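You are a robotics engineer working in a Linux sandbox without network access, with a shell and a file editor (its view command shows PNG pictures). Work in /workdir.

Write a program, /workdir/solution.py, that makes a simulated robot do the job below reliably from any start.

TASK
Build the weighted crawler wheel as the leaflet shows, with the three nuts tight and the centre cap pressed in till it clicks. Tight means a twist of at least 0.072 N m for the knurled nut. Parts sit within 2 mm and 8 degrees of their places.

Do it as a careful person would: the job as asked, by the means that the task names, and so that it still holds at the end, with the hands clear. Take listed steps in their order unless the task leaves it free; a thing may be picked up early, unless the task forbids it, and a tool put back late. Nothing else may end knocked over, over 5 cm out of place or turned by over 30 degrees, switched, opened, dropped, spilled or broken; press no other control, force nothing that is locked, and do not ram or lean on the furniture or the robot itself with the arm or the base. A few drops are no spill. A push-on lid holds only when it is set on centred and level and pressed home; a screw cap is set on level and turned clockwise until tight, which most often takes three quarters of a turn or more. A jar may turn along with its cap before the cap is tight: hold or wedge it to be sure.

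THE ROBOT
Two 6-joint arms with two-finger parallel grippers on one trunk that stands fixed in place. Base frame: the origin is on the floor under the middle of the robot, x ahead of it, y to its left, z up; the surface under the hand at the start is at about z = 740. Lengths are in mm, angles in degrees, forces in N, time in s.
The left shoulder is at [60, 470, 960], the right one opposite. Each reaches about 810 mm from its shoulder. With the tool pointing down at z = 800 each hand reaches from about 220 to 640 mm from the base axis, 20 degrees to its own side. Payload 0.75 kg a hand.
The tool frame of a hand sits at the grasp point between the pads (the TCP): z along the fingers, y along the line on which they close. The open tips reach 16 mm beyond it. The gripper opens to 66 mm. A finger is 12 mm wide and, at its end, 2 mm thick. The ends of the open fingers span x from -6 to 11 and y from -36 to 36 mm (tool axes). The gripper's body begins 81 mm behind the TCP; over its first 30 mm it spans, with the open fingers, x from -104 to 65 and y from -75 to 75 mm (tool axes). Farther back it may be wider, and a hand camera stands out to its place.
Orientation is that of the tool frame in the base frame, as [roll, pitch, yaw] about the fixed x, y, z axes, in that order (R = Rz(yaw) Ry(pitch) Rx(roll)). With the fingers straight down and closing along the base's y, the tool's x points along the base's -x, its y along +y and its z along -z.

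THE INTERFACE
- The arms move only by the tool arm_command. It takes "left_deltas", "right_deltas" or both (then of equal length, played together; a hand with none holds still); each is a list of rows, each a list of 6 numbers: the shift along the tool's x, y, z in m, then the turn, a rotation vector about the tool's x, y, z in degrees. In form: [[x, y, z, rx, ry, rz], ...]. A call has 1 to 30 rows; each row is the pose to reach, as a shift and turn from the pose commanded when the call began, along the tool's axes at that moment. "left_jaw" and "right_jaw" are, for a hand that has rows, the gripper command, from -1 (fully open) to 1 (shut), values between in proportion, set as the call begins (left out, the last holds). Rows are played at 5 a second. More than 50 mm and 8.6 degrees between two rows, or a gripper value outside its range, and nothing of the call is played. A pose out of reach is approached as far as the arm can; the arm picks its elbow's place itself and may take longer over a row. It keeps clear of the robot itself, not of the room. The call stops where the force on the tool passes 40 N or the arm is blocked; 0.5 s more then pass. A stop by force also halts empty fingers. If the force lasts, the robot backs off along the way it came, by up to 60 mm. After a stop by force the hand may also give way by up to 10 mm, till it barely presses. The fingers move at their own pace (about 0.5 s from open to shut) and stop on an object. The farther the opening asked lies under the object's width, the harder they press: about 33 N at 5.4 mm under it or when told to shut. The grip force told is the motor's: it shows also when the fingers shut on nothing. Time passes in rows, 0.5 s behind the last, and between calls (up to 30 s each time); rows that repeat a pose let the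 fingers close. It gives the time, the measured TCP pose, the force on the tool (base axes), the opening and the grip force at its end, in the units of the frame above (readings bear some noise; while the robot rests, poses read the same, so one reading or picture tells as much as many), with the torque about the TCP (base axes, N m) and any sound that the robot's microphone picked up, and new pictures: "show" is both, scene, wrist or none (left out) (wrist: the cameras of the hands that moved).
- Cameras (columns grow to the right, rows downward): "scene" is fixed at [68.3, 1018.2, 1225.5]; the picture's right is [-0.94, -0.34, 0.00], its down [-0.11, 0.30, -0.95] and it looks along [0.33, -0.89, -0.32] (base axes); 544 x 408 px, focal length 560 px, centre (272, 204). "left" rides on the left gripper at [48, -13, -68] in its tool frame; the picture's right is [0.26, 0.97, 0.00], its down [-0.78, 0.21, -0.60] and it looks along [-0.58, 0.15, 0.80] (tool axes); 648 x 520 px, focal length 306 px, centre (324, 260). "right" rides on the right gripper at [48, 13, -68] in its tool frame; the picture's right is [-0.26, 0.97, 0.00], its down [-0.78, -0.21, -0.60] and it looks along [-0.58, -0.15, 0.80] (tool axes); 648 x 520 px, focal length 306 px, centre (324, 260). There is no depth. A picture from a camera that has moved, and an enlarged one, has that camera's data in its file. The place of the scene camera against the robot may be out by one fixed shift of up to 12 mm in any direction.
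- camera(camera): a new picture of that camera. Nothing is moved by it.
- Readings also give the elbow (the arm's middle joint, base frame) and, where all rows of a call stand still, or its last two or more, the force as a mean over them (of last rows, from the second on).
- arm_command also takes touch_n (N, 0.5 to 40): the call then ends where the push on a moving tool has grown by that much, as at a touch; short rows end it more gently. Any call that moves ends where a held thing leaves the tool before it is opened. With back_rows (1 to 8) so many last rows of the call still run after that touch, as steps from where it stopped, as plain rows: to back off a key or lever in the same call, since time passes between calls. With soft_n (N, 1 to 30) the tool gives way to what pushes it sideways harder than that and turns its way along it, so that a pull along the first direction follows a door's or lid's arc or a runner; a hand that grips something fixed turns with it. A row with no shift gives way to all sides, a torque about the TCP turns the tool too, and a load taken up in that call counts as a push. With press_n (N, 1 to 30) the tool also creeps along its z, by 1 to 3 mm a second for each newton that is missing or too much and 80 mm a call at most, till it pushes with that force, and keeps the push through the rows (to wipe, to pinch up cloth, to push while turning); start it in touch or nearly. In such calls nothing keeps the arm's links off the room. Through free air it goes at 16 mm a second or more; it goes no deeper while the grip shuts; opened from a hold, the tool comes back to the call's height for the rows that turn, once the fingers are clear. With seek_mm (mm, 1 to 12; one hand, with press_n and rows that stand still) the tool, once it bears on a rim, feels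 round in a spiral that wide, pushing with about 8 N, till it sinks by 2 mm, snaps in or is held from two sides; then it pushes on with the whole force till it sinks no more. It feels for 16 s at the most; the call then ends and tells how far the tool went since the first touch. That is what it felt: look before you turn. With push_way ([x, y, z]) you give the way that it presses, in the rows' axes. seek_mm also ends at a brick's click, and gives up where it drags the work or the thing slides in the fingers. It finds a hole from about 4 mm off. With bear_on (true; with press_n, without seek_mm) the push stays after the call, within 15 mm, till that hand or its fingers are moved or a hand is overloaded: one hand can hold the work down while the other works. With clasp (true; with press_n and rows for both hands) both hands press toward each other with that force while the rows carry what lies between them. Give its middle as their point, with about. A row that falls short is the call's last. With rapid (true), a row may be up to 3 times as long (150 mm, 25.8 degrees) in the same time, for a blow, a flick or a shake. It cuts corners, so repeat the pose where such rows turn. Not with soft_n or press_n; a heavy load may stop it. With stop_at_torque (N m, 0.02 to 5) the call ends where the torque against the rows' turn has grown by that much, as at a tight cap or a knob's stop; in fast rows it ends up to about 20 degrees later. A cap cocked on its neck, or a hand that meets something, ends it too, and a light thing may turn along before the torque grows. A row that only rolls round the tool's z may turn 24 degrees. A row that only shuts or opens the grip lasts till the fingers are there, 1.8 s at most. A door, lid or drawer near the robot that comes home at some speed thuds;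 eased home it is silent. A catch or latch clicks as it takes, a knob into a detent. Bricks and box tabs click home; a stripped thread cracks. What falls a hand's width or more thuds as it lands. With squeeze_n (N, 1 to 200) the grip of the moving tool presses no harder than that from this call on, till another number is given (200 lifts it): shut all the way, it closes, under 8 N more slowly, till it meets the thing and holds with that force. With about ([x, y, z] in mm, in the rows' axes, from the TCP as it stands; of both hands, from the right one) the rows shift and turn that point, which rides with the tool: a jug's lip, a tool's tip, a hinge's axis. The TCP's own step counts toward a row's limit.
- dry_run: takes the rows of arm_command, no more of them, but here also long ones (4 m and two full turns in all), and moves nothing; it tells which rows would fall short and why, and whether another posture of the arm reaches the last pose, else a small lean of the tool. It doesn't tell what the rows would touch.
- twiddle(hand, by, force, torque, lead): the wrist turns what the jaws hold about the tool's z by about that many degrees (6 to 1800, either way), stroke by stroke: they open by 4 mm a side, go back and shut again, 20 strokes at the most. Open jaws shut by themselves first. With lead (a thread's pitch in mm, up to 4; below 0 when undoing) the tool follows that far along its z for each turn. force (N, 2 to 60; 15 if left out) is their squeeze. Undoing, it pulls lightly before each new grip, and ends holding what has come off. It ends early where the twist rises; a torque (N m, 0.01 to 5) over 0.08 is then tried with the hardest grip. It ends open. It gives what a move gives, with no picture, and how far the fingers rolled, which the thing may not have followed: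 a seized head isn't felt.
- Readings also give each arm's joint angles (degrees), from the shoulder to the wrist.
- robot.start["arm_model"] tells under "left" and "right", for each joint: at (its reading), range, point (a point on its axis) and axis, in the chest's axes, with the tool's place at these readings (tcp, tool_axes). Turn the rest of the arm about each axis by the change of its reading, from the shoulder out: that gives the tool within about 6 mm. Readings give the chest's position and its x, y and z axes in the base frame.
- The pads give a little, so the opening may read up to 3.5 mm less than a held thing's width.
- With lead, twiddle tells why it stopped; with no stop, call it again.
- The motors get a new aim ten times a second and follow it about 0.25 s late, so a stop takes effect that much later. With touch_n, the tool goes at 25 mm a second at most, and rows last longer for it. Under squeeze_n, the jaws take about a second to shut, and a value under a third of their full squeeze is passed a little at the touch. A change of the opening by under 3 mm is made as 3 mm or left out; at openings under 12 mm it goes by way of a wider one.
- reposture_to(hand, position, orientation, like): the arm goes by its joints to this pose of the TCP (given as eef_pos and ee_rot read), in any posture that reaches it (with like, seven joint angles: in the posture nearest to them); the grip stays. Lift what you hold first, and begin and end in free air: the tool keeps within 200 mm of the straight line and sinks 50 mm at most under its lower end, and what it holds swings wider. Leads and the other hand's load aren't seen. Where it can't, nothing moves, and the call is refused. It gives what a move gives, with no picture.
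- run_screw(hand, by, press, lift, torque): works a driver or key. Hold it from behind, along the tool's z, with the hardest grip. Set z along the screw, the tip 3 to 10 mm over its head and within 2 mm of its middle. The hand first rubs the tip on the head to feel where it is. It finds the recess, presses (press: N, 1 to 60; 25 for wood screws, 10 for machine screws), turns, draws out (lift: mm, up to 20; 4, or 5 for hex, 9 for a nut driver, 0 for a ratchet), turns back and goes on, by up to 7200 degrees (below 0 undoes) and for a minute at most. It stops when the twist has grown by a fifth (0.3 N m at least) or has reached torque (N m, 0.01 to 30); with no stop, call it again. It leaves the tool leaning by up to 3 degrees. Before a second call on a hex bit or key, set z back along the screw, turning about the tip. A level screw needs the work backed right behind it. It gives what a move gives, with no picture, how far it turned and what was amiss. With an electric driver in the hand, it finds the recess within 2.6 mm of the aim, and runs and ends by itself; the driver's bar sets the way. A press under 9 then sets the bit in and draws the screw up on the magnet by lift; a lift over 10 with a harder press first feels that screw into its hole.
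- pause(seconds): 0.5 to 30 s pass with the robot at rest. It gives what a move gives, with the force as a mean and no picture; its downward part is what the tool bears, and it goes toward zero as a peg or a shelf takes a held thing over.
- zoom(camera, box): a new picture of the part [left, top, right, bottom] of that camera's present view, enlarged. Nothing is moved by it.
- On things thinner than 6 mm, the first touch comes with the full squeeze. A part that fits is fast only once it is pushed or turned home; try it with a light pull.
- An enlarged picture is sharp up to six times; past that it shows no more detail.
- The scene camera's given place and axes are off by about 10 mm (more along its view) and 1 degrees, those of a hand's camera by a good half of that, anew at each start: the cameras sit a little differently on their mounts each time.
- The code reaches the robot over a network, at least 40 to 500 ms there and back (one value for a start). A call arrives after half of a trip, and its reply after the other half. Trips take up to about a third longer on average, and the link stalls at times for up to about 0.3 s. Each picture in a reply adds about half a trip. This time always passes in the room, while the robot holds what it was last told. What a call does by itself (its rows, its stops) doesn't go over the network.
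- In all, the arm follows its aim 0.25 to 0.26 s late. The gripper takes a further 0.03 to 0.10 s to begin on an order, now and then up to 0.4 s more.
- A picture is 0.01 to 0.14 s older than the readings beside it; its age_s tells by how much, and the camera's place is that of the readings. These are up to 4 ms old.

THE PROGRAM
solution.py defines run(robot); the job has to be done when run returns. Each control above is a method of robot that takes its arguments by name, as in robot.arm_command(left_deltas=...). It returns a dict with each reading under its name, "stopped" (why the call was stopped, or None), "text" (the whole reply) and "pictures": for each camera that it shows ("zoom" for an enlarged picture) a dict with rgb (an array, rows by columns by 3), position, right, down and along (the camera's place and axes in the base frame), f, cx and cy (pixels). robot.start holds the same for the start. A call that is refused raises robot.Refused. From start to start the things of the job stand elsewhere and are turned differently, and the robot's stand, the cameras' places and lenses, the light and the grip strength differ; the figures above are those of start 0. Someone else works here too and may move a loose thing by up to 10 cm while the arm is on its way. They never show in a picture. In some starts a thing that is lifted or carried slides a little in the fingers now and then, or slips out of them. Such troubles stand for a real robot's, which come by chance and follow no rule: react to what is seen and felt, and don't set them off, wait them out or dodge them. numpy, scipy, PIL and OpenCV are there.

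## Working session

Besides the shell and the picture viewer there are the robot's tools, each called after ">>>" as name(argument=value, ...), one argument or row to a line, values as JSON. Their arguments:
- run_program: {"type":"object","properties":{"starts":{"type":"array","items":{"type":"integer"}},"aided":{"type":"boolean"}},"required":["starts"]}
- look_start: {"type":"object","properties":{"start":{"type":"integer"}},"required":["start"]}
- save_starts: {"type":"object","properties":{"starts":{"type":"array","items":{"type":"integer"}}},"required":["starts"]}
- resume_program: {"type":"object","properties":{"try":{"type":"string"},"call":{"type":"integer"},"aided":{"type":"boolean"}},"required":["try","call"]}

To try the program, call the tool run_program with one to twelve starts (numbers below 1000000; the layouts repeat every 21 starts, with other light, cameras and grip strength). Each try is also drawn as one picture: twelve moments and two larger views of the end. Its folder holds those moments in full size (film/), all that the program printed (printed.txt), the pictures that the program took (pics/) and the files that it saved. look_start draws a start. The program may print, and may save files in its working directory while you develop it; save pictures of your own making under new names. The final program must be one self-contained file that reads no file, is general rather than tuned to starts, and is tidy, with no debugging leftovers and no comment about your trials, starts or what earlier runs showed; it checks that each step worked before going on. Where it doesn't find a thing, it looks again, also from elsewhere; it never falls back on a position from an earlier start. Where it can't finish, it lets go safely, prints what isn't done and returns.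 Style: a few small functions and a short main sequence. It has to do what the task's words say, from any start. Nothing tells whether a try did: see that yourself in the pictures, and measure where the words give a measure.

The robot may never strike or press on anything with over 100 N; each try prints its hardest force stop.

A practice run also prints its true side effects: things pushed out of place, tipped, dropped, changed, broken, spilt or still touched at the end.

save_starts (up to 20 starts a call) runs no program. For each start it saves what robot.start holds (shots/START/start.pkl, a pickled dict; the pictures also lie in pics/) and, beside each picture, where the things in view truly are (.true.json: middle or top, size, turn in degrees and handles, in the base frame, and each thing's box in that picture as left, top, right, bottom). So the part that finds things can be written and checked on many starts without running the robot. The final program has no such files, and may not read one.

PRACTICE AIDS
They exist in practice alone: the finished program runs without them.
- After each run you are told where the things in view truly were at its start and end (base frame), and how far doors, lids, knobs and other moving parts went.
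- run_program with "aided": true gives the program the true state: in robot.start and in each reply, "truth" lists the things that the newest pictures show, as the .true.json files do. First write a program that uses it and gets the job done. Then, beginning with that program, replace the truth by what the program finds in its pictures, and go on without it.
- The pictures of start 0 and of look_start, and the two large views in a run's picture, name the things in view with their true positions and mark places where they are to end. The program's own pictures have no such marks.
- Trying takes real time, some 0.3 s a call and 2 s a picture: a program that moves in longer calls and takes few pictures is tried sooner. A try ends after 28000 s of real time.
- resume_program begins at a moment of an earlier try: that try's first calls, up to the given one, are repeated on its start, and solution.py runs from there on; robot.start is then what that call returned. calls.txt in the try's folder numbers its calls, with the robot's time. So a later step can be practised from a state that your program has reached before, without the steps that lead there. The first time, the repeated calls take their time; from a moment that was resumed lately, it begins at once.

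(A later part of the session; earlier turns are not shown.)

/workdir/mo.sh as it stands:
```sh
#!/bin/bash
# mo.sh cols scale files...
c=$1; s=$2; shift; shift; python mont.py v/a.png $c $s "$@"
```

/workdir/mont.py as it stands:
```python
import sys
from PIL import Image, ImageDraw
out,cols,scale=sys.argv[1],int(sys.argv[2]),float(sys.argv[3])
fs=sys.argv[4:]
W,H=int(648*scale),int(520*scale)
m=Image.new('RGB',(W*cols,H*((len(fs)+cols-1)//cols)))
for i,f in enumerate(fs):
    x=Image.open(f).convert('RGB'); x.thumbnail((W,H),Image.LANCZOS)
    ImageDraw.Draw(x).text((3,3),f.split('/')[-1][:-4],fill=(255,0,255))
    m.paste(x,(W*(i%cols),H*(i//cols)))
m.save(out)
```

>>> run_program(
  starts=[85,86,87,88,89,92,93,96,97,99,101,103],
  aided=true,
)

```text
start 85: the program ran to its end; ended at 991 s after 406 calls; force stops 0; side effects: none; picture: runs/029_start85/film.png
truly, at the start (base frame, mm): wheel barrel middle [532.0, -50.0, 765.0], turned -105.0 degrees; brass slug middle [498.0, 179.0, 762.0], turned -90.0 degrees; brass slug middle [459.0, -155.0, 755.0], turned -13.0 degrees; brass slug middle [413.0, 127.0, 762.0], turned 22.0 degrees; brass slug middle [470.0, -28.0, 755.0], turned -154.0 degrees; brass slug middle [324.0, 135.0, 755.0], turned 110.0 degrees; brass slug middle [499.0, 14.0, 755.0], turned 35.0 degrees; hex hub middle [418.0, 227.0, 760.0], turned -18.0 degrees; spoked face middle [476.0, 331.0, 747.0], turned -124.0 degrees; crawler tyre middle [577.0, -229.0, 768.0], turned 8.0 degrees; bead ring middle [460.0, -246.0, 757.0], turned -90.0 degrees; knurled nut middle [660.0, -120.0, 745.0], turned -72.0 degrees; knurled nut middle [380.0, -328.0, 745.0], turned -103.0 degrees; centre cap middle [401.0,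 -160.0, 748.0], turned -113.0 degrees; wheel tyre board middle [528.0, -301.0, 747.0], turned -90.0 degrees; orange phase lead middle [574.0, -552.0, 750.0]
truly, at the end (base frame, mm): wheel barrel middle [330.0, 2.0, 765.0], turned -90.0 degrees; brass slug middle [498.0, 179.0, 762.0], turned -90.0 degrees; brass slug middle [459.0, -155.0, 755.0], turned -13.0 degrees; brass slug middle [413.0, 127.0, 762.0], turned 22.0 degrees; brass slug middle [470.0, -28.0, 755.0], turned -154.0 degrees; brass slug middle [324.0, 135.0, 755.0], turned 110.0 degrees; brass slug middle [499.0, 14.0, 755.0], turned 35.0 degrees; hex hub middle [418.0, 227.0, 760.0], turned -18.0 degrees; spoked face middle [476.0, 331.0, 747.0], turned -124.0 degrees; crawler tyre middle [577.0, -229.0, 768.0], turned 8.0 degrees; bead ring middle [460.0, -246.0, 757.0], turned -90.0 degrees; knurled nut middle [630.0, -500.0, 746.0], turned -13.0 degrees; knurled nut middle [660.0, -120.0, 745.0], turned -72.0 degrees; knurled nut middle [380.0, -328.0, 745.0], turned -103.0 degrees; centre cap middle [401.0, -160.0, 748.0], turned -113.0 degrees; wheel tyre board middle [528.0, -301.0, 747.0], turned -90.0 degrees
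Stopped, as no hex hub is to be seen. Not done: fit a hex hub; fit a brass slug; fit a brass slug; fit a brass slug; fit a brass slug; fit a brass slug; fit a brass slug; fit a spoked face; fit a tyre; fit a bead ring; fit a knurled nut; tighten a nut; fit a knurled nut; tighten a nut; fit a knurled nut; tighten a nut; fit a centre cap

start 86: the program crashed; ended at 215 s after 131 calls; force stops 0; side effects: bl tyre is still touched; picture: runs/029_start86/film.png
truly, at the start (base frame, mm): wheel barrel middle [546.0, -16.0, 765.0], turned -77.0 degrees; brass slug middle [498.0, 229.0, 762.0], turned -90.0 degrees; brass slug middle [667.0, 287.0, 755.0], turned 95.0 degrees; brass slug middle [324.0, 249.0, 755.0], turned 26.0 degrees; brass slug middle [414.0, 108.0, 762.0], turned -85.0 degrees; brass slug middle [542.0, 272.0, 762.0], turned 97.0 degrees; brass slug middle [390.0, 39.0, 755.0], turned 50.0 degrees; hex hub middle [541.0, 48.0, 753.0], turned 36.0 degrees; spoked face middle [397.0, 375.0, 747.0], turned 180.0 degrees; crawler tyre middle [350.0, -116.0, 761.0], turned -2.0 degrees; bead ring middle [460.0, -196.0, 757.0], turned -90.0 degrees; knurled nut middle [461.0, -95.0, 745.0], turned 79.0 degrees; knurled nut middle [392.0, -30.0, 745.0], turned 68.0 degrees; knurled nut middle [474.0, 31.0, 745.0], turned 76.0 degrees; centre cap middle [556.0, -392.0, 748.0], turned 31.0 degrees; wheel weight board middle [528.0, 219.0, 747.0], turned -90.0 degrees
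truly, at the end (base frame, mm): wheel barrel middle [546.0, -16.0, 765.0], turned -77.0 degrees; brass slug middle [498.0, 229.0, 762.0], turned -90.0 degrees; brass slug middle [667.0, 287.0, 755.0], turned 95.0 degrees; brass slug middle [324.0, 249.0, 755.0], turned 26.0 degrees; brass slug middle [414.0, 108.0, 762.0], turned -85.0 degrees; brass slug middle [542.0, 272.0, 762.0], turned 97.0 degrees; brass slug middle [366.0, 119.0, 755.0], turned 47.0 degrees; hex hub middle [541.0, 48.0, 753.0], turned 36.0 degrees; spoked face middle [397.0, 375.0, 747.0], turned 180.0 degrees; crawler tyre middle [349.0, -117.0, 821.0], turned -2.0 degrees; bead ring middle [460.0, -196.0, 757.0], turned -90.0 degrees; knurled nut middle [461.0, -95.0, 745.0], turned 79.0 degrees; knurled nut middle [364.0, -211.0, 745.0], turned 64.0 degrees; knurled nut middle [474.0, 31.0, 745.0], turned 76.0 degrees; centre cap middle [556.0, -392.0, 748.0], turned 31.0 degrees; wheel tyre board middle [528.0, -251.0, 747.0], turned -90.0 degrees
Traceback (most recent call last):
  File "solution.py", line 1505, in run
    attempt(cell, *steps[0][1:])
    ~~~~~~~^^^^^^^^^^^^^^^^^^^^^
  File "solution.py", line 1480, in attempt
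    return step(cell, *arguments)
  File "solution.py", line 1179, in bring_barrel
    put_down(cell, pick(cell, part)[0])
    ~~~~~~~~^^^^^^^^^^^^^^^^^^^^^^^^^^^
  File "solution.py", line 1135, in put_down
    part, pose = arm.load, choose_place(cell, arm, spots)
                           ~~~~~~~~~~~~^^^^^^^^^^^^^^^^^^
  File "solution.py", line 1117, in choose_place
    number, yaw = grid(range(len(spots)), ALL_ROUND)
    ^^^^^^^^^^^
ValueError: not enough values to unpack (expected 2, got 0)

start 87: the program ran to its end; ended at 423 s after 219 calls; force stops 0; side effects: none; picture: runs/029_start87/film.png
truly, at the start (base frame, mm): wheel barrel middle [556.0, -10.0, 765.0], turned -80.0 degrees; brass slug middle [498.0, 229.0, 762.0], turned -90.0 degrees; brass slug middle [402.0, -6.0, 755.0], turned 155.0 degrees; brass slug middle [382.0, 367.0, 755.0], turned 135.0 degrees; brass slug middle [395.0, -46.0, 755.0], turned 103.0 degrees; brass slug middle [462.0, 315.0, 762.0], turned -158.0 degrees; brass slug middle [425.0, 309.0, 762.0], turned -177.0 degrees; hex hub middle [387.0, 232.0, 746.0], turned 83.0 degrees; spoked face middle [588.0, 154.0, 754.0], turned 165.0 degrees; crawler tyre middle [576.0, -127.0, 768.0], turned -179.0 degrees; bead ring middle [464.0, -177.0, 757.0], turned -87.0 degrees; knurled nut middle [333.0, -187.0, 745.0], turned 62.0 degrees; centre cap middle [350.0, -143.0, 748.0], turned -176.0 degrees; wheel weight board middle [528.0, 219.0, 747.0], turned -90.0 degrees; wheel tyre board middle [534.0, -228.0, 747.0], turned -87.0 degrees
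truly, at the end (base frame, mm): wheel barrel middle [333.0, 2.0, 765.0], turned -165.0 degrees; brass slug middle [498.0, 226.0, 762.0], turned -90.0 degrees; brass slug middle [378.0, -179.0, 755.0], turned 152.0 degrees; brass slug middle [345.0, -11.0, 759.0], turned 27.0 degrees; brass slug middle [461.0, 312.0, 762.0], turned -158.0 degrees; brass slug middle [424.0, 305.0, 762.0], turned -177.0 degrees; hex hub middle [333.0, 2.0, 757.0], turned 135.0 degrees; spoked face middle [589.0, 152.0, 754.0], turned 166.0 degrees; crawler tyre middle [576.0, -127.0, 768.0], turned -179.0 degrees; bead ring middle [464.0, -177.0, 757.0], turned -87.0 degrees; knurled nut middle [333.0, -187.0, 745.0], turned 62.0 degrees; knurled nut middle [621.0, -378.0, 745.0], turned 122.0 degrees; knurled nut middle [536.0, -374.0, 745.0], turned 143.0 degrees; centre cap middle [350.0, -143.0, 748.0], turned -176.0 degrees; blue phase lead middle [604.0, 417.0, 750.0]; wheel tyre board middle [534.0, -228.0, 747.0], turned -87.0 degrees
The wheel is built.

start 88: the program ran to its end; ended at 359 s after 191 calls; force stops 0; side effects: bl barrel is still touched; picture: runs/029_start88/film.png
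truly, at the start (base frame, mm): wheel barrel middle [537.0, -3.0, 765.0], turned -89.0 degrees; brass slug middle [499.0, 248.0, 762.0], turned -90.0 degrees; brass slug middle [416.0, 82.0, 755.0], turned -69.0 degrees; brass slug middle [526.0, 307.0, 762.0], turned -135.0 degrees; brass slug middle [513.0, 183.0, 762.0], turned 122.0 degrees; brass slug middle [371.0, -103.0, 755.0], turned -151.0 degrees; brass slug middle [389.0, 221.0, 745.0], turned -89.0 degrees; hex hub middle [580.0, 166.0, 760.0], turned -43.0 degrees; spoked face middle [614.0, 237.0, 754.0], turned -136.0 degrees; crawler tyre middle [580.0, -241.0, 768.0], turned -88.0 degrees; bead ring middle [465.0, -215.0, 757.0], turned -88.0 degrees; knurled nut middle [648.0, -82.0, 745.0], turned -133.0 degrees; knurled nut middle [726.0, -288.0, 745.0], turned 100.0 degrees; knurled nut middle [451.0, -368.0, 752.0], turned 77.0 degrees; centre cap middle [498.0, -118.0, 748.0], turned -24.0 degrees; wheel weight board middle [529.0, 238.0, 747.0], turned -90.0 degrees
truly, at the end (base frame, mm): wheel barrel middle [338.0, 400.0, 926.0], turned -44.0 degrees; brass slug middle [499.0, 248.0, 762.0], turned -90.0 degrees; brass slug middle [416.0, 82.0, 755.0], turned -69.0 degrees; brass slug middle [526.0, 307.0, 762.0], turned -135.0 degrees; brass slug middle [513.0, 183.0, 762.0], turned 122.0 degrees; brass slug middle [371.0, -103.0, 755.0], turned -151.0 degrees; brass slug middle [389.0, 221.0, 745.0], turned -89.0 degrees; hex hub middle [338.0, 400.0, 918.0], turned -45.0 degrees; spoked face middle [614.0, 237.0, 754.0], turned -136.0 degrees; crawler tyre middle [580.0, -241.0, 768.0], turned -88.0 degrees; bead ring middle [465.0, -215.0, 757.0], turned -88.0 degrees; knurled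 nut middle [648.0, -82.0, 745.0], turned -133.0 degrees; knurled nut middle [726.0, -288.0, 745.0], turned 100.0 degrees; knurled nut middle [451.0, -368.0, 752.0], turned 77.0 degrees; centre cap middle [498.0, -118.0, 748.0], turned -24.0 degrees; wheel tyre board middle [535.0, -268.0, 747.0], turned -88.0 degrees
Stopped, as the wheel is not to be seen. Not done: fit a hex hub; fit a brass slug; fit a brass slug; fit a brass slug; fit a brass slug; fit a brass slug; fit a brass slug; fit a spoked face; fit a tyre; fit a bead ring; fit a knurled nut; tighten a nut; fit a knurled nut; tighten a nut; fit a knurled nut; tighten a nut; fit a centre cap

start 89: the program ran to its end; ended at 422 s after 205 calls; force stops 0; side effects: none; picture: runs/029_start89/film.png
truly, at the start (base frame, mm): wheel barrel middle [524.0, -23.0, 765.0], turned -103.0 degrees; brass slug middle [499.0, 232.0, 762.0], turned -88.0 degrees; brass slug middle [624.0, 112.0, 762.0], turned 79.0 degrees; brass slug middle [595.0, 174.0, 762.0], turned 79.0 degrees; brass slug middle [598.0, 138.0, 762.0], turned -52.0 degrees; brass slug middle [582.0, 215.0, 762.0], turned 132.0 degrees; brass slug middle [335.0, 83.0, 755.0], turned -79.0 degrees; hex hub middle [644.0, 218.0, 760.0], turned -72.0 degrees; spoked face middle [387.0, 19.0, 747.0], turned -104.0 degrees; crawler tyre middle [574.0, -226.0, 768.0], turned -90.0 degrees; bead ring middle [460.0, -196.0, 757.0], turned -90.0 degrees; knurled nut middle [488.0, -247.0, 752.0], turned 88.0 degrees; knurled nut middle [507.0, -312.0, 752.0], turned -70.0 degrees; knurled nut middle [398.0, -353.0, 746.0], turned -89.0 degrees; centre cap middle [551.0, -378.0, 748.0], turned -94.0 degrees; wheel weight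 board middle [529.0, 223.0, 747.0], turned -88.0 degrees
truly, at the end (base frame, mm): wheel barrel middle [339.0, -3.0, 765.0], turned -90.0 degrees; brass slug middle [499.0, 232.0, 762.0], turned -88.0 degrees; brass slug middle [624.0, 112.0, 762.0], turned 79.0 degrees; brass slug middle [595.0, 174.0, 762.0], turned 79.0 degrees; brass slug middle [598.0, 138.0, 762.0], turned -52.0 degrees; brass slug middle [582.0, 215.0, 762.0], turned 132.0 degrees; brass slug middle [324.0, 7.0, 759.0], turned -128.0 degrees; hex hub middle [339.0, -2.0, 757.0], turned -89.0 degrees; spoked face middle [340.0, 147.0, 747.0], turned -94.0 degrees; crawler tyre middle [574.0, -226.0, 768.0], turned -90.0 degrees; bead ring middle [460.0, -196.0, 757.0], turned -90.0 degrees; knurled nut middle [507.0, -312.0, 752.0], turned -70.0 degrees; knurled nut middle [398.0, -353.0, 746.0], turned -89.0 degrees; centre cap middle [551.0, -378.0, 748.0], turned -94.0 degrees; wheel tyre board middle [528.0, -251.0, 747.0], turned -90.0 degrees; wheel weight board middle [529.0, 223.0, 747.0], turned -88.0 degrees
The wheel is built.

start 92: the program ran to its end; ended at 377 s after 192 calls; force stops 0; side effects: none; picture: runs/029_start92/film.png
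truly, at the start (base frame, mm): wheel barrel middle [543.0, -44.0, 765.0], turned -107.0 degrees; brass slug middle [501.0, 214.0, 762.0], turned -90.0 degrees; brass slug middle [436.0, 25.0, 755.0], turned -40.0 degrees; brass slug middle [451.0, 339.0, 745.0], turned 1.0 degrees; brass slug middle [607.0, -67.0, 755.0], turned -110.0 degrees; brass slug middle [646.0, 133.0, 762.0], turned -26.0 degrees; brass slug middle [428.0, 189.0, 762.0], turned -125.0 degrees; hex hub middle [604.0, 288.0, 760.0], turned -41.0 degrees; spoked face middle [412.0, 106.0, 752.0], turned -146.0 degrees; crawler tyre middle [577.0, -312.0, 768.0], turned 0.0 degrees; bead ring middle [435.0, -189.0, 757.0], turned -89.0 degrees; knurled nut middle [455.0, -249.0, 752.0], turned 91.0 degrees; knurled nut middle [388.0, -249.0, 752.0], turned 82.0 degrees; knurled nut middle [426.0, -55.0, 745.0], turned -22.0 degrees; centre cap middle [386.0, 38.0, 748.0], turned -22.0 degrees; wheel tyre board middle [504.0, -244.0, 747.0], turned -89.0 degrees
truly, at the end (base frame, mm): wheel barrel middle [336.0, 9.0, 765.0], turned -89.0 degrees; brass slug middle [501.0, 214.0, 762.0], turned -90.0 degrees; brass slug middle [320.0, 18.0, 759.0], turned 153.0 degrees; brass slug middle [451.0, 339.0, 745.0], turned 1.0 degrees; brass slug middle [607.0, -67.0, 755.0], turned -110.0 degrees; brass slug middle [646.0, 133.0, 762.0], turned -26.0 degrees; brass slug middle [428.0, 189.0, 762.0], turned -125.0 degrees; hex hub middle [336.0, 9.0, 757.0], turned -89.0 degrees; spoked face middle [412.0, 106.0, 752.0], turned -146.0 degrees; crawler tyre middle [577.0, -312.0, 768.0], turned 0.0 degrees; bead ring middle [435.0, -189.0, 757.0], turned -89.0 degrees; knurled nut middle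 [388.0, -249.0, 752.0], turned 82.0 degrees; knurled nut middle [426.0, -55.0, 745.0], turned -22.0 degrees; centre cap middle [306.0, 169.0, 751.0], turned -83.0 degrees; wheel tyre board middle [504.0, -244.0, 747.0], turned -89.0 degrees; orange phase lead middle [603.0, -459.0, 750.0]
The wheel is built.

start 93: the program ran to its end; ended at 412 s after 189 calls; force stops 0; side effects: none; picture: runs/029_start93/film.png
truly, at the start (base frame, mm): wheel barrel middle [532.0, -68.0, 765.0], turned -89.0 degrees; brass slug middle [504.0, 158.0, 762.0], turned -88.0 degrees; brass slug middle [648.0, -139.0, 755.0], turned 141.0 degrees; brass slug middle [609.0, 79.0, 762.0], turned 155.0 degrees; brass slug middle [386.0, -52.0, 755.0], turned -137.0 degrees; brass slug middle [463.0, -124.0, 755.0], turned -37.0 degrees; brass slug middle [504.0, -133.0, 755.0], turned 117.0 degrees; hex hub middle [527.0, 261.0, 760.0], turned 173.0 degrees; spoked face middle [586.0, 19.0, 751.0], turned 120.0 degrees; crawler tyre middle [566.0, -295.0, 768.0], turned -92.0 degrees; bead ring middle [453.0, -261.0, 757.0], turned -92.0 degrees; knurled nut middle [494.0, -481.0, 752.0], turned -84.0 degrees; knurled nut middle [501.0, -211.0, 752.0], turned -65.0 degrees; knurled nut middle [394.0, -88.0, 745.0], turned -108.0 degrees; centre cap middle [606.0, -160.0, 748.0], turned -168.0 degrees; wheel tyre board middle [519.0, -319.0, 747.0], turned -92.0 degrees
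truly, at the end (base frame, mm): wheel barrel middle [333.0, 401.0, 926.0], turned -44.0 degrees; brass slug middle [504.0, 158.0, 762.0], turned -88.0 degrees; brass slug middle [648.0, -139.0, 755.0], turned 141.0 degrees; brass slug middle [609.0, 79.0, 762.0], turned 155.0 degrees; brass slug middle [442.0, -87.0, 755.0], turned -152.0 degrees; brass slug middle [463.0, -124.0, 755.0], turned -37.0 degrees; brass slug middle [504.0, -133.0, 755.0], turned 117.0 degrees; hex hub middle [334.0, 401.0, 918.0], turned -164.0 degrees; spoked face middle [630.0, -64.0, 747.0], turned 139.0 degrees; crawler tyre middle [566.0, -295.0, 768.0], turned -92.0 degrees; bead ring middle [453.0, -261.0, 757.0], turned -92.0 degrees; knurled nut middle [494.0, -481.0, 752.0], turned -84.0 degrees; knurled nut middle [501.0, -211.0, 752.0], turned -65.0 degrees; knurled nut middle [394.0, -88.0, 745.0], turned -108.0 degrees; centre cap middle [606.0, -160.0, 748.0], turned -168.0 degrees; wheel tyre board middle [519.0, -319.0, 747.0], turned -92.0 degrees
Stopped, as the wheel is not to be seen. Not done: fit a hex hub; fit a brass slug; fit a brass slug; fit a brass slug; fit a brass slug; fit a brass slug; fit a brass slug; fit a spoked face; fit a tyre; fit a bead ring; fit a knurled nut; tighten a nut; fit a knurled nut; tighten a nut; fit a knurled nut; tighten a nut; fit a centre cap

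start 96: the program crashed; ended at 169 s after 111 calls; force stops 0; side effects: bl tyre is still touched; picture: runs/029_start96/film.png
truly, at the start (base frame, mm): wheel barrel middle [534.0, -27.0, 765.0], turned -106.0 degrees; brass slug middle [498.0, 229.0, 762.0], turned -90.0 degrees; brass slug middle [412.0, 277.0, 762.0], turned 8.0 degrees; brass slug middle [298.0, 280.0, 755.0], turned 25.0 degrees; brass slug middle [695.0, 273.0, 755.0], turned -178.0 degrees; brass slug middle [584.0, 53.0, 755.0], turned 155.0 degrees; brass slug middle [317.0, 193.0, 755.0], turned -71.0 degrees; hex hub middle [518.0, 303.0, 760.0], turned 9.0 degrees; spoked face middle [616.0, 313.0, 754.0], turned 65.0 degrees; crawler tyre middle [391.0, 0.0, 761.0], turned -88.0 degrees; bead ring middle [462.0, -189.0, 757.0], turned -89.0 degrees; knurled nut middle [557.0, -146.0, 752.0], turned -43.0 degrees; knurled nut middle [508.0, -319.0, 752.0], turned -176.0 degrees; knurled nut middle [423.0, -418.0, 745.0], turned 110.0 degrees; centre cap middle [377.0, -290.0, 748.0], turned 59.0 degrees; wheel weight board middle [528.0, 219.0, 747.0], turned -90.0 degrees
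truly, at the end (base frame, mm): wheel barrel middle [534.0, -27.0, 765.0], turned -106.0 degrees; brass slug middle [498.0, 229.0, 762.0], turned -90.0 degrees; brass slug middle [412.0, 277.0, 762.0], turned 8.0 degrees; brass slug middle [298.0, 280.0, 755.0], turned 25.0 degrees; brass slug middle [695.0, 273.0, 755.0], turned -178.0 degrees; brass slug middle [584.0, 53.0, 755.0], turned 155.0 degrees; brass slug middle [317.0, 193.0, 755.0], turned -71.0 degrees; hex hub middle [518.0, 303.0, 760.0], turned 9.0 degrees; spoked face middle [616.0, 313.0, 754.0], turned 65.0 degrees; crawler tyre middle [393.0, 0.0, 821.0], turned -88.0 degrees; knurled nut middle [557.0, -146.0, 752.0], turned -43.0 degrees; knurled nut middle [508.0, -319.0, 752.0], turned -176.0 degrees; knurled nut middle [423.0, -418.0, 745.0], turned 110.0 degrees; centre cap middle [377.0, -290.0, 748.0], turned 59.0 degrees; wheel weight board middle [528.0, 219.0, 747.0], turned -90.0 degrees; wheel tyre board middle [531.0, -243.0, 747.0], turned -89.0 degrees
Traceback (most recent call last):
  File "solution.py", line 1505, in run
    attempt(cell, *steps[0][1:])
    ~~~~~~~^^^^^^^^^^^^^^^^^^^^^
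  File "solution.py", line 1480, in attempt
    return step(cell, *arguments)
  File "solution.py", line 1179, in bring_barrel
    put_down(cell, pick(cell, part)[0])
    ~~~~~~~~^^^^^^^^^^^^^^^^^^^^^^^^^^^
  File "solution.py", line 1135, in put_down
    part, pose = arm.load, choose_place(cell, arm, spots)
                           ~~~~~~~~~~~~^^^^^^^^^^^^^^^^^^
  File "solution.py", line 1117, in choose_place
    number, yaw = grid(range(len(spots)), ALL_ROUND)
    ^^^^^^^^^^^
ValueError: not enough values to unpack (expected 2, got 0)

start 97: the program ran to its end; ended at 428 s after 207 calls; force stops 0; side effects: none; picture: runs/029_start97/film.png
truly, at the start (base frame, mm): wheel barrel middle [542.0, -44.0, 765.0], turned -77.0 degrees; brass slug middle [508.0, 219.0, 762.0], turned -91.0 degrees; brass slug middle [530.0, 26.0, 755.0], turned -67.0 degrees; brass slug middle [365.0, 49.0, 755.0], turned -43.0 degrees; brass slug middle [475.0, 39.0, 755.0], turned 38.0 degrees; brass slug middle [584.0, 283.0, 762.0], turned -179.0 degrees; brass slug middle [398.0, 188.0, 745.0], turned 88.0 degrees; hex hub middle [402.0, 306.0, 746.0], turned 85.0 degrees; spoked face middle [616.0, 129.0, 754.0], turned 158.0 degrees; crawler tyre middle [664.0, -352.0, 767.0], turned -87.0 degrees; bead ring middle [460.0, -196.0, 757.0], turned -90.0 degrees; knurled nut middle [496.0, -298.0, 752.0], turned 173.0 degrees; knurled nut middle [566.0, -351.0, 752.0], turned 153.0 degrees; centre cap middle [618.0, -110.0, 748.0], turned -136.0 degrees; wheel tyre board middle [528.0, -251.0, 747.0], turned -90.0 degrees; orange phase lead middle [603.0, -459.0, 750.0]
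truly, at the end (base frame, mm): wheel barrel middle [335.0, 0.0, 765.0], turned -60.0 degrees; brass slug middle [508.0, 219.0, 762.0], turned -91.0 degrees; brass slug middle [530.0, 26.0, 755.0], turned -67.0 degrees; brass slug middle [380.0, 118.0, 755.0], turned -31.0 degrees; brass slug middle [343.0, 15.0, 759.0], turned 57.0 degrees; brass slug middle [584.0, 283.0, 762.0], turned -179.0 degrees; brass slug middle [398.0, 188.0, 745.0], turned 88.0 degrees; hex hub middle [335.0, 0.0, 757.0], turned -121.0 degrees; spoked face middle [616.0, 129.0, 754.0], turned 158.0 degrees; crawler tyre middle [664.0, -352.0, 767.0], turned -87.0 degrees; bead ring middle [460.0, -196.0, 757.0], turned -90.0 degrees; knurled nut middle [395.0, -222.0, 746.0], turned -90.0 degrees; knurled nut middle [496.0, -298.0, 752.0], turned 173.0 degrees; knurled nut middle [566.0, -351.0, 752.0], turned 153.0 degrees; centre cap middle [618.0, -110.0, 748.0], turned -136.0 degrees; wheel tyre board middle [528.0, -251.0, 747.0], turned -90.0 degrees
The wheel is built.

start 99: the program ran to its end; ended at 445 s after 193 calls; force stops 0; side effects: none; picture: runs/029_start99/film.png
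truly, at the start (base frame, mm): wheel barrel middle [530.0, -42.0, 765.0], turned -82.0 degrees; brass slug middle [498.0, 179.0, 762.0], turned -90.0 degrees; brass slug middle [574.0, 180.0, 762.0], turned -24.0 degrees; brass slug middle [324.0, 45.0, 755.0], turned -116.0 degrees; brass slug middle [642.0, 31.0, 755.0], turned 8.0 degrees; brass slug middle [467.0, -66.0, 755.0], turned -70.0 degrees; brass slug middle [548.0, 301.0, 745.0], turned 0.0 degrees; hex hub middle [468.0, -120.0, 753.0], turned -153.0 degrees; spoked face middle [658.0, 222.0, 752.0], turned -149.0 degrees; crawler tyre middle [585.0, -239.0, 768.0], turned 161.0 degrees; bead ring middle [457.0, -243.0, 757.0], turned -92.0 degrees; knurled nut middle [647.0, -89.0, 745.0], turned -111.0 degrees; knurled nut middle [452.0, -296.0, 752.0], turned -56.0 degrees; knurled nut middle [577.0, -119.0, 745.0], turned -136.0 degrees; centre cap middle [517.0, -467.0, 750.0], turned 75.0 degrees; wheel tyre board middle [524.0, -300.0, 747.0], turned -92.0 degrees
truly, at the end (base frame, mm): wheel barrel middle [331.0, 0.0, 765.0], turned -61.0 degrees; brass slug middle [498.0, 179.0, 762.0], turned -90.0 degrees; brass slug middle [574.0, 180.0, 762.0], turned -24.0 degrees; brass slug middle [363.0, 118.0, 755.0], turned -105.0 degrees; brass slug middle [642.0, 31.0, 755.0], turned 8.0 degrees; brass slug middle [340.0, 15.0, 759.0], turned 168.0 degrees; brass slug middle [548.0, 301.0, 745.0], turned 0.0 degrees; hex hub middle [331.0, 0.0, 757.0], turned -121.0 degrees; spoked face middle [658.0, 222.0, 752.0], turned -149.0 degrees; crawler tyre middle [585.0, -239.0, 768.0], turned 161.0 degrees; bead ring middle [457.0, -243.0, 757.0], turned -92.0 degrees; knurled nut middle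 [647.0, -89.0, 745.0], turned -111.0 degrees; knurled nut middle [577.0, -119.0, 745.0], turned -136.0 degrees; centre cap middle [517.0, -467.0, 750.0], turned 75.0 degrees; wheel tyre board middle [524.0, -300.0, 747.0], turned -92.0 degrees; blue phase lead middle [604.0, 367.0, 750.0]
The wheel is built.

start 101: the program ran to its end; ended at 373 s after 195 calls; force stops 0; side effects: none; picture: runs/029_start101/film.png
truly, at the start (base frame, mm): wheel barrel middle [565.0, 8.0, 765.0], turned -73.0 degrees; brass slug middle [500.0, 239.0, 762.0], turned -90.0 degrees; brass slug middle [283.0, 169.0, 755.0], turned -20.0 degrees; brass slug middle [475.0, 117.0, 762.0], turned -164.0 degrees; brass slug middle [606.0, 302.0, 762.0], turned 90.0 degrees; brass slug middle [437.0, 46.0, 755.0], turned -57.0 degrees; brass slug middle [468.0, 368.0, 745.0], turned 180.0 degrees; hex hub middle [390.0, 355.0, 753.0], turned 10.0 degrees; spoked face middle [608.0, 184.0, 754.0], turned -77.0 degrees; crawler tyre middle [574.0, -226.0, 768.0], turned -90.0 degrees; bead ring middle [460.0, -196.0, 757.0], turned -90.0 degrees; knurled nut middle [370.0, 23.0, 745.0], turned 42.0 degrees; knurled nut middle [653.0, -129.0, 746.0], turned 139.0 degrees; centre cap middle [573.0, -98.0, 748.0], turned 100.0 degrees; wheel tyre board middle [528.0, -251.0, 747.0], turned -90.0 degrees; wheel weight board middle [530.0, 228.0, 747.0], turned -90.0 degrees
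truly, at the end (base frame, mm): wheel barrel middle [327.0, 1.0, 765.0], turned -164.0 degrees; brass slug middle [500.0, 239.0, 762.0], turned -90.0 degrees; brass slug middle [283.0, 169.0, 755.0], turned -20.0 degrees; brass slug middle [475.0, 117.0, 762.0], turned -164.0 degrees; brass slug middle [606.0, 302.0, 762.0], turned 90.0 degrees; brass slug middle [340.0, -11.0, 759.0], turned -134.0 degrees; brass slug middle [468.0, 368.0, 745.0], turned 180.0 degrees; hex hub middle [327.0, 1.0, 757.0], turned -44.0 degrees; spoked face middle [608.0, 184.0, 754.0], turned -77.0 degrees; crawler tyre middle [574.0, -226.0, 768.0], turned -90.0 degrees; bead ring middle [460.0, -196.0, 757.0], turned -90.0 degrees; knurled nut middle [371.0, 123.0, 745.0], turned 39.0 degrees; knurled nut middle [603.0, -382.0, 745.0], turned -39.0 degrees; knurled nut middle [653.0, -129.0, 746.0], turned 139.0 degrees; centre cap middle [573.0, -98.0, 748.0], turned 100.0 degrees; wheel tyre board middle [528.0, -251.0, 747.0], turned -90.0 degrees
The wheel is built.

start 103: the program ran to its end; ended at 367 s after 176 calls; force stops 0; side effects: bl barrel is still touched; picture: runs/029_start103/film.png
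truly, at the start (base frame, mm): wheel barrel middle [529.0, -10.0, 765.0], turned -68.0 degrees; brass slug middle [498.0, 229.0, 762.0], turned -90.0 degrees; brass slug middle [594.0, 277.0, 762.0], turned 24.0 degrees; brass slug middle [519.0, 283.0, 762.0], turned -75.0 degrees; brass slug middle [586.0, 107.0, 762.0], turned 70.0 degrees; brass slug middle [471.0, 330.0, 762.0], turned -106.0 degrees; brass slug middle [590.0, 75.0, 755.0], turned -160.0 degrees; hex hub middle [583.0, 203.0, 760.0], turned 18.0 degrees; spoked face middle [445.0, 236.0, 754.0], turned 96.0 degrees; crawler tyre middle [564.0, -223.0, 768.0], turned -101.0 degrees; bead ring middle [458.0, -171.0, 757.0], turned -101.0 degrees; knurled nut middle [446.0, -304.0, 752.0], turned -150.0 degrees; knurled nut middle [476.0, -328.0, 752.0], turned -37.0 degrees; knurled nut middle [402.0, -122.0, 746.0], turned 82.0 degrees; centre cap middle [556.0, -392.0, 748.0], turned 48.0 degrees; wheel weight board middle [528.0, 219.0, 747.0], turned -90.0 degrees
truly, at the end (base frame, mm): wheel barrel middle [338.0, 402.0, 929.0], turned -45.0 degrees; brass slug middle [498.0, 229.0, 762.0], turned -90.0 degrees; brass slug middle [594.0, 277.0, 762.0], turned 24.0 degrees; brass slug middle [519.0, 283.0, 762.0], turned -75.0 degrees; brass slug middle [586.0, 107.0, 762.0], turned 70.0 degrees; brass slug middle [471.0, 330.0, 762.0], turned -106.0 degrees; brass slug middle [590.0, 75.0, 755.0], turned -160.0 degrees; hex hub middle [338.0, 402.0, 920.0], turned -106.0 degrees; spoked face middle [445.0, 236.0, 754.0], turned 96.0 degrees; crawler tyre middle [564.0, -223.0, 768.0], turned -101.0 degrees; bead ring middle [458.0, -171.0, 757.0], turned -101.0 degrees; knurled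 nut middle [446.0, -304.0, 752.0], turned -150.0 degrees; knurled nut middle [476.0, -328.0, 752.0], turned -37.0 degrees; knurled nut middle [402.0, -122.0, 746.0], turned 82.0 degrees; centre cap middle [556.0, -392.0, 748.0], turned 48.0 degrees; wheel tyre board middle [514.0, -238.0, 747.0], turned -101.0 degrees
Stopped, as the wheel is not to be seen. Not done: fit a hex hub; fit a brass slug; fit a brass slug; fit a brass slug; fit a brass slug; fit a brass slug; fit a brass slug; fit a spoked face; fit a tyre; fit a bead ring; fit a knurled nut; tighten a nut; fit a knurled nut; tighten a nut; fit a knurled nut; tighten a nut; fit a centre cap
```

```bash
cd /workdir && for s in 88 93 103; do echo == $s; grep -A22 "checkpoint s3" runs/029_start$s/dbg.txt | cut -c1-230 | grep -v "^  File\|^    " ; done; grep -h "TROUBLE" runs/029_*/dbg.txt | cut -c1-120 | sed 's/\[.*\] //' | sort | uniq -c
```

```text
== 88
[145 272s c21] ==== checkpoint s3 271.70
[145 272s c21] grip for hex hub left 70.13 direct False tilt 10.00 [-32.71  57.9   49.94   6.94  63.08 -25.07]
[148 282s c21]    observe hex hub left 0.81 0.81 [582.58 168.96 759.23] [ 1.56  1.45 -0.68] 0.35 T [580.0, 166.0, 760.0] d4 tilt 0 yaw -43.0
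[148 282s c21] grip for hex hub left 67.27 direct False tilt 10.00 [-32.52  58.14  49.59   6.94  63.19 -25.04]
[150 286s c21]       descend [ 0.47 -0.21 -0.25]
[151 288s c21]    shut 10.90
[152 290s c21] put [380. 120. 740.] 0.00 [-49.07  34.96  97.58   3.12  37.89  -4.9 ]
[154 293s c21]    grip 0.77 10.90 [ 7.67  0.17 33.11] [0.13 0.08 0.26] [-0.04  0.63  0.35]
[155 297s c21]    down [-0.3  -0.41 -0.41]
[157 301s c21] grip for hex hub left -35.11 direct True tilt 0.00 [-49.2   40.01  86.82   3.39  53.62  -5.38]
[159 303s c22]    observe hex hub left 0.82 0.82 [379.71 118.67 753.14] [ 0.02 -0.94  0.65] 0.20 T [376.0, 118.0, 753.0] d4 tilt 0 yaw -77.0
[159 303s c22] grip for hex hub left -35.43 direct True tilt 0.00 [-49.27  40.05  86.6    3.39  53.81  -5.55]
[161 307s c22]       descend [-0.06  0.67 -0.32]
[162 309s c22]    shut 10.90
[165 315s c22]    grip 0.77 10.90 [ 3.61 -0.34 33.79] [ 0.25 -0.36  0.1 ] [ 0.84  0.04 -0.09]
[166 315s c22]    wheel 8 0.79 [335.86  -0.83 739.37] 0.18 [ 0.6  -0.22 -0.63] [ 0.07 -0.17 -0.02]
[167 318s c22]    over [ 0.02  0.92 28.82]
[168 320s c22]    peck [ 0.28  0.4  21.09] [3.5, -7.6, -0.6]
[169 322s c22]    deep [-0.35  0.72 13.39]
[173 327s c22]    wheel 8 0.34 [334.93  -2.55 741.04] 0.35 [-0.93 -1.72  1.66] [-0.41  0.21 -5.84]
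[174 327s c23]    wheel 45 0.47 [332.05  -9.38 739.15] 0.26 [-3.81 -8.54 -0.22] [ -0.24   0.35 -26.63]
[174 327s c23] !!!! TROUBLE the wheel is not where it was Traceback (most recent call last):
== 93
[155 341s c24] ==== checkpoint s3 340.60
[155 341s c24] grip for hex hub left -29.99 direct True tilt 0.00 [-23.1   45.91  73.4   -2.35  62.26  12.05]
[158 352s c24]    observe hex hub left 0.79 0.79 [529.14 257.72 759.96] [0.18 0.21 1.9 ] 0.24 T [527.0, 261.0, 760.0] d4 tilt 0 yaw 173.0
[158 352s c24] grip for hex hub left -35.32 direct True tilt 0.00 [-23.07  45.72  73.34  -2.35  62.5   12.37]
[160 357s c24]       descend [-0.16 -0.81 -0.09]
[161 359s c24]    shut 10.90
[164 365s c24]    grip 0.77 10.90 [ 3.67 -0.25 33.81] [-0.54 -0.28 -0.01] [ 0.81  0.35 -0.19]
[165 365s c24]    wheel 8 0.85 [335.91   0.65 741.06] 0.10 [-0.44 -0.03  1.06] [ 0.04 -0.09 -0.08]
[166 369s c25]    over [ 0.42  0.15 31.89]
[167 371s c25]    peck [ 0.1   0.99 20.36] [3.7, -6.9, -2.5]
[168 373s c25]    deep [-0.48  1.18 13.23]
[172 379s c25]    wheel 8 0.29 [335.86  -0.23 741.18] 0.40 [-0.05 -0.88  0.11] [ 0.18 -0.26 -6.42]
[173 379s c25]    wheel 45 0.32 [368.02 -10.79 739.27] 0.13 [ 32.11 -11.44  -1.79] [  0.1    0.13 -19.19]
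[173 379s c25] !!!! TROUBLE the wheel is not where it was Traceback (most recent call last):
== 103
[140 285s c18] ==== checkpoint s3 285.10
[140 285s c18] grip for hex hub left -24.62 direct True tilt 0.00 [ -27.59   62.14   41.47    2.36   76.24 -138.41]
[143 297s c19]    observe hex hub left 0.65 0.65 [583.03 203.57 758.72] [-0.98 -0.58 -0.62] 1.66 T [583.0, 203.0, 760.0] d1 tilt 0 yaw 18.0
[143 297s c19] grip for hex hub left -30.14 direct True tilt 0.00 [ -27.69   61.95   41.96    2.36   75.93 -139.5 ]
[145 301s c19]       descend [0.3  0.69 0.85]
[146 303s c19]    shut 10.90
[150 316s c19]    grip 0.78 10.90 [ 5.18  0.06 31.18] [ 1.3   0.03 -3.56] [-0.03  0.24  0.63]
[151 316s c19]    wheel 8 0.84 [331.86  -0.95 740.44] 0.41 [ 0.06 -0.26  0.44] [ 0.4  -0.06 -0.03]
[152 319s c19]    over [-0.79 -0.72 30.51]
[153 322s c19]    peck [-0.55  0.1  19.93] [3.0, -4.4, -0.9]
[154 323s c19]    deep [-0.42 -0.74 13.23]
[158 333s c20]    wheel 8 0.40 [337.38  -4.12 737.93] 0.29 [ 5.52 -3.17 -2.51] [-0.51 -0.19 -6.4 ]
[159 333s c20]    wheel 45 0.46 [333.43 -10.95 740.9 ] 0.17 [  1.57 -10.     0.46] [ -0.47   0.32 -33.03]
[159 333s c20] !!!! TROUBLE the wheel is not where it was Traceback (most recent call last):
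      6 !!!! TROUBLE no hex hub is to be seen Traceback (most recent call last):
     15 !!!! TROUBLE the wheel is not to be seen Traceback (most recent call last):
      3 !!!! TROUBLE the wheel is not where it was Traceback (most recent call last):
```

```bash
cd /workdir && ./mo.sh 3 .7 runs/029_start88/o_0166* runs/029_start88/o_0173* runs/029_start88/o_0174* runs/029_start93/o_0172*  runs/029_start103/o_0158* $(ls runs/029_start89/o_* | tail -1) ; grep -A28 "checkpoint s3" runs/029_start88/dbg.txt | tail -3; sed -n 165,176p runs/029_start88/calls.txt | cut -c1-250
```

```text
                              ~~~~^^^^^^^^^^^^^^^^^^^^^^^
  File "solution.py", line 1294, in sits
    view = check_wheel(cell, arm)
165 315.1 s zoom
166 315.4 s zoom
167 317.8 s arm_command
168 320.2 s arm_command
169 322.1 s arm_command
170 323.5 s arm_command
171 325.5 s arm_command
172 326.9 s arm_command
173 327.1 s zoom
174 327.4 s zoom
175 332.5 s arm_command
176 336.4 s arm_command
```

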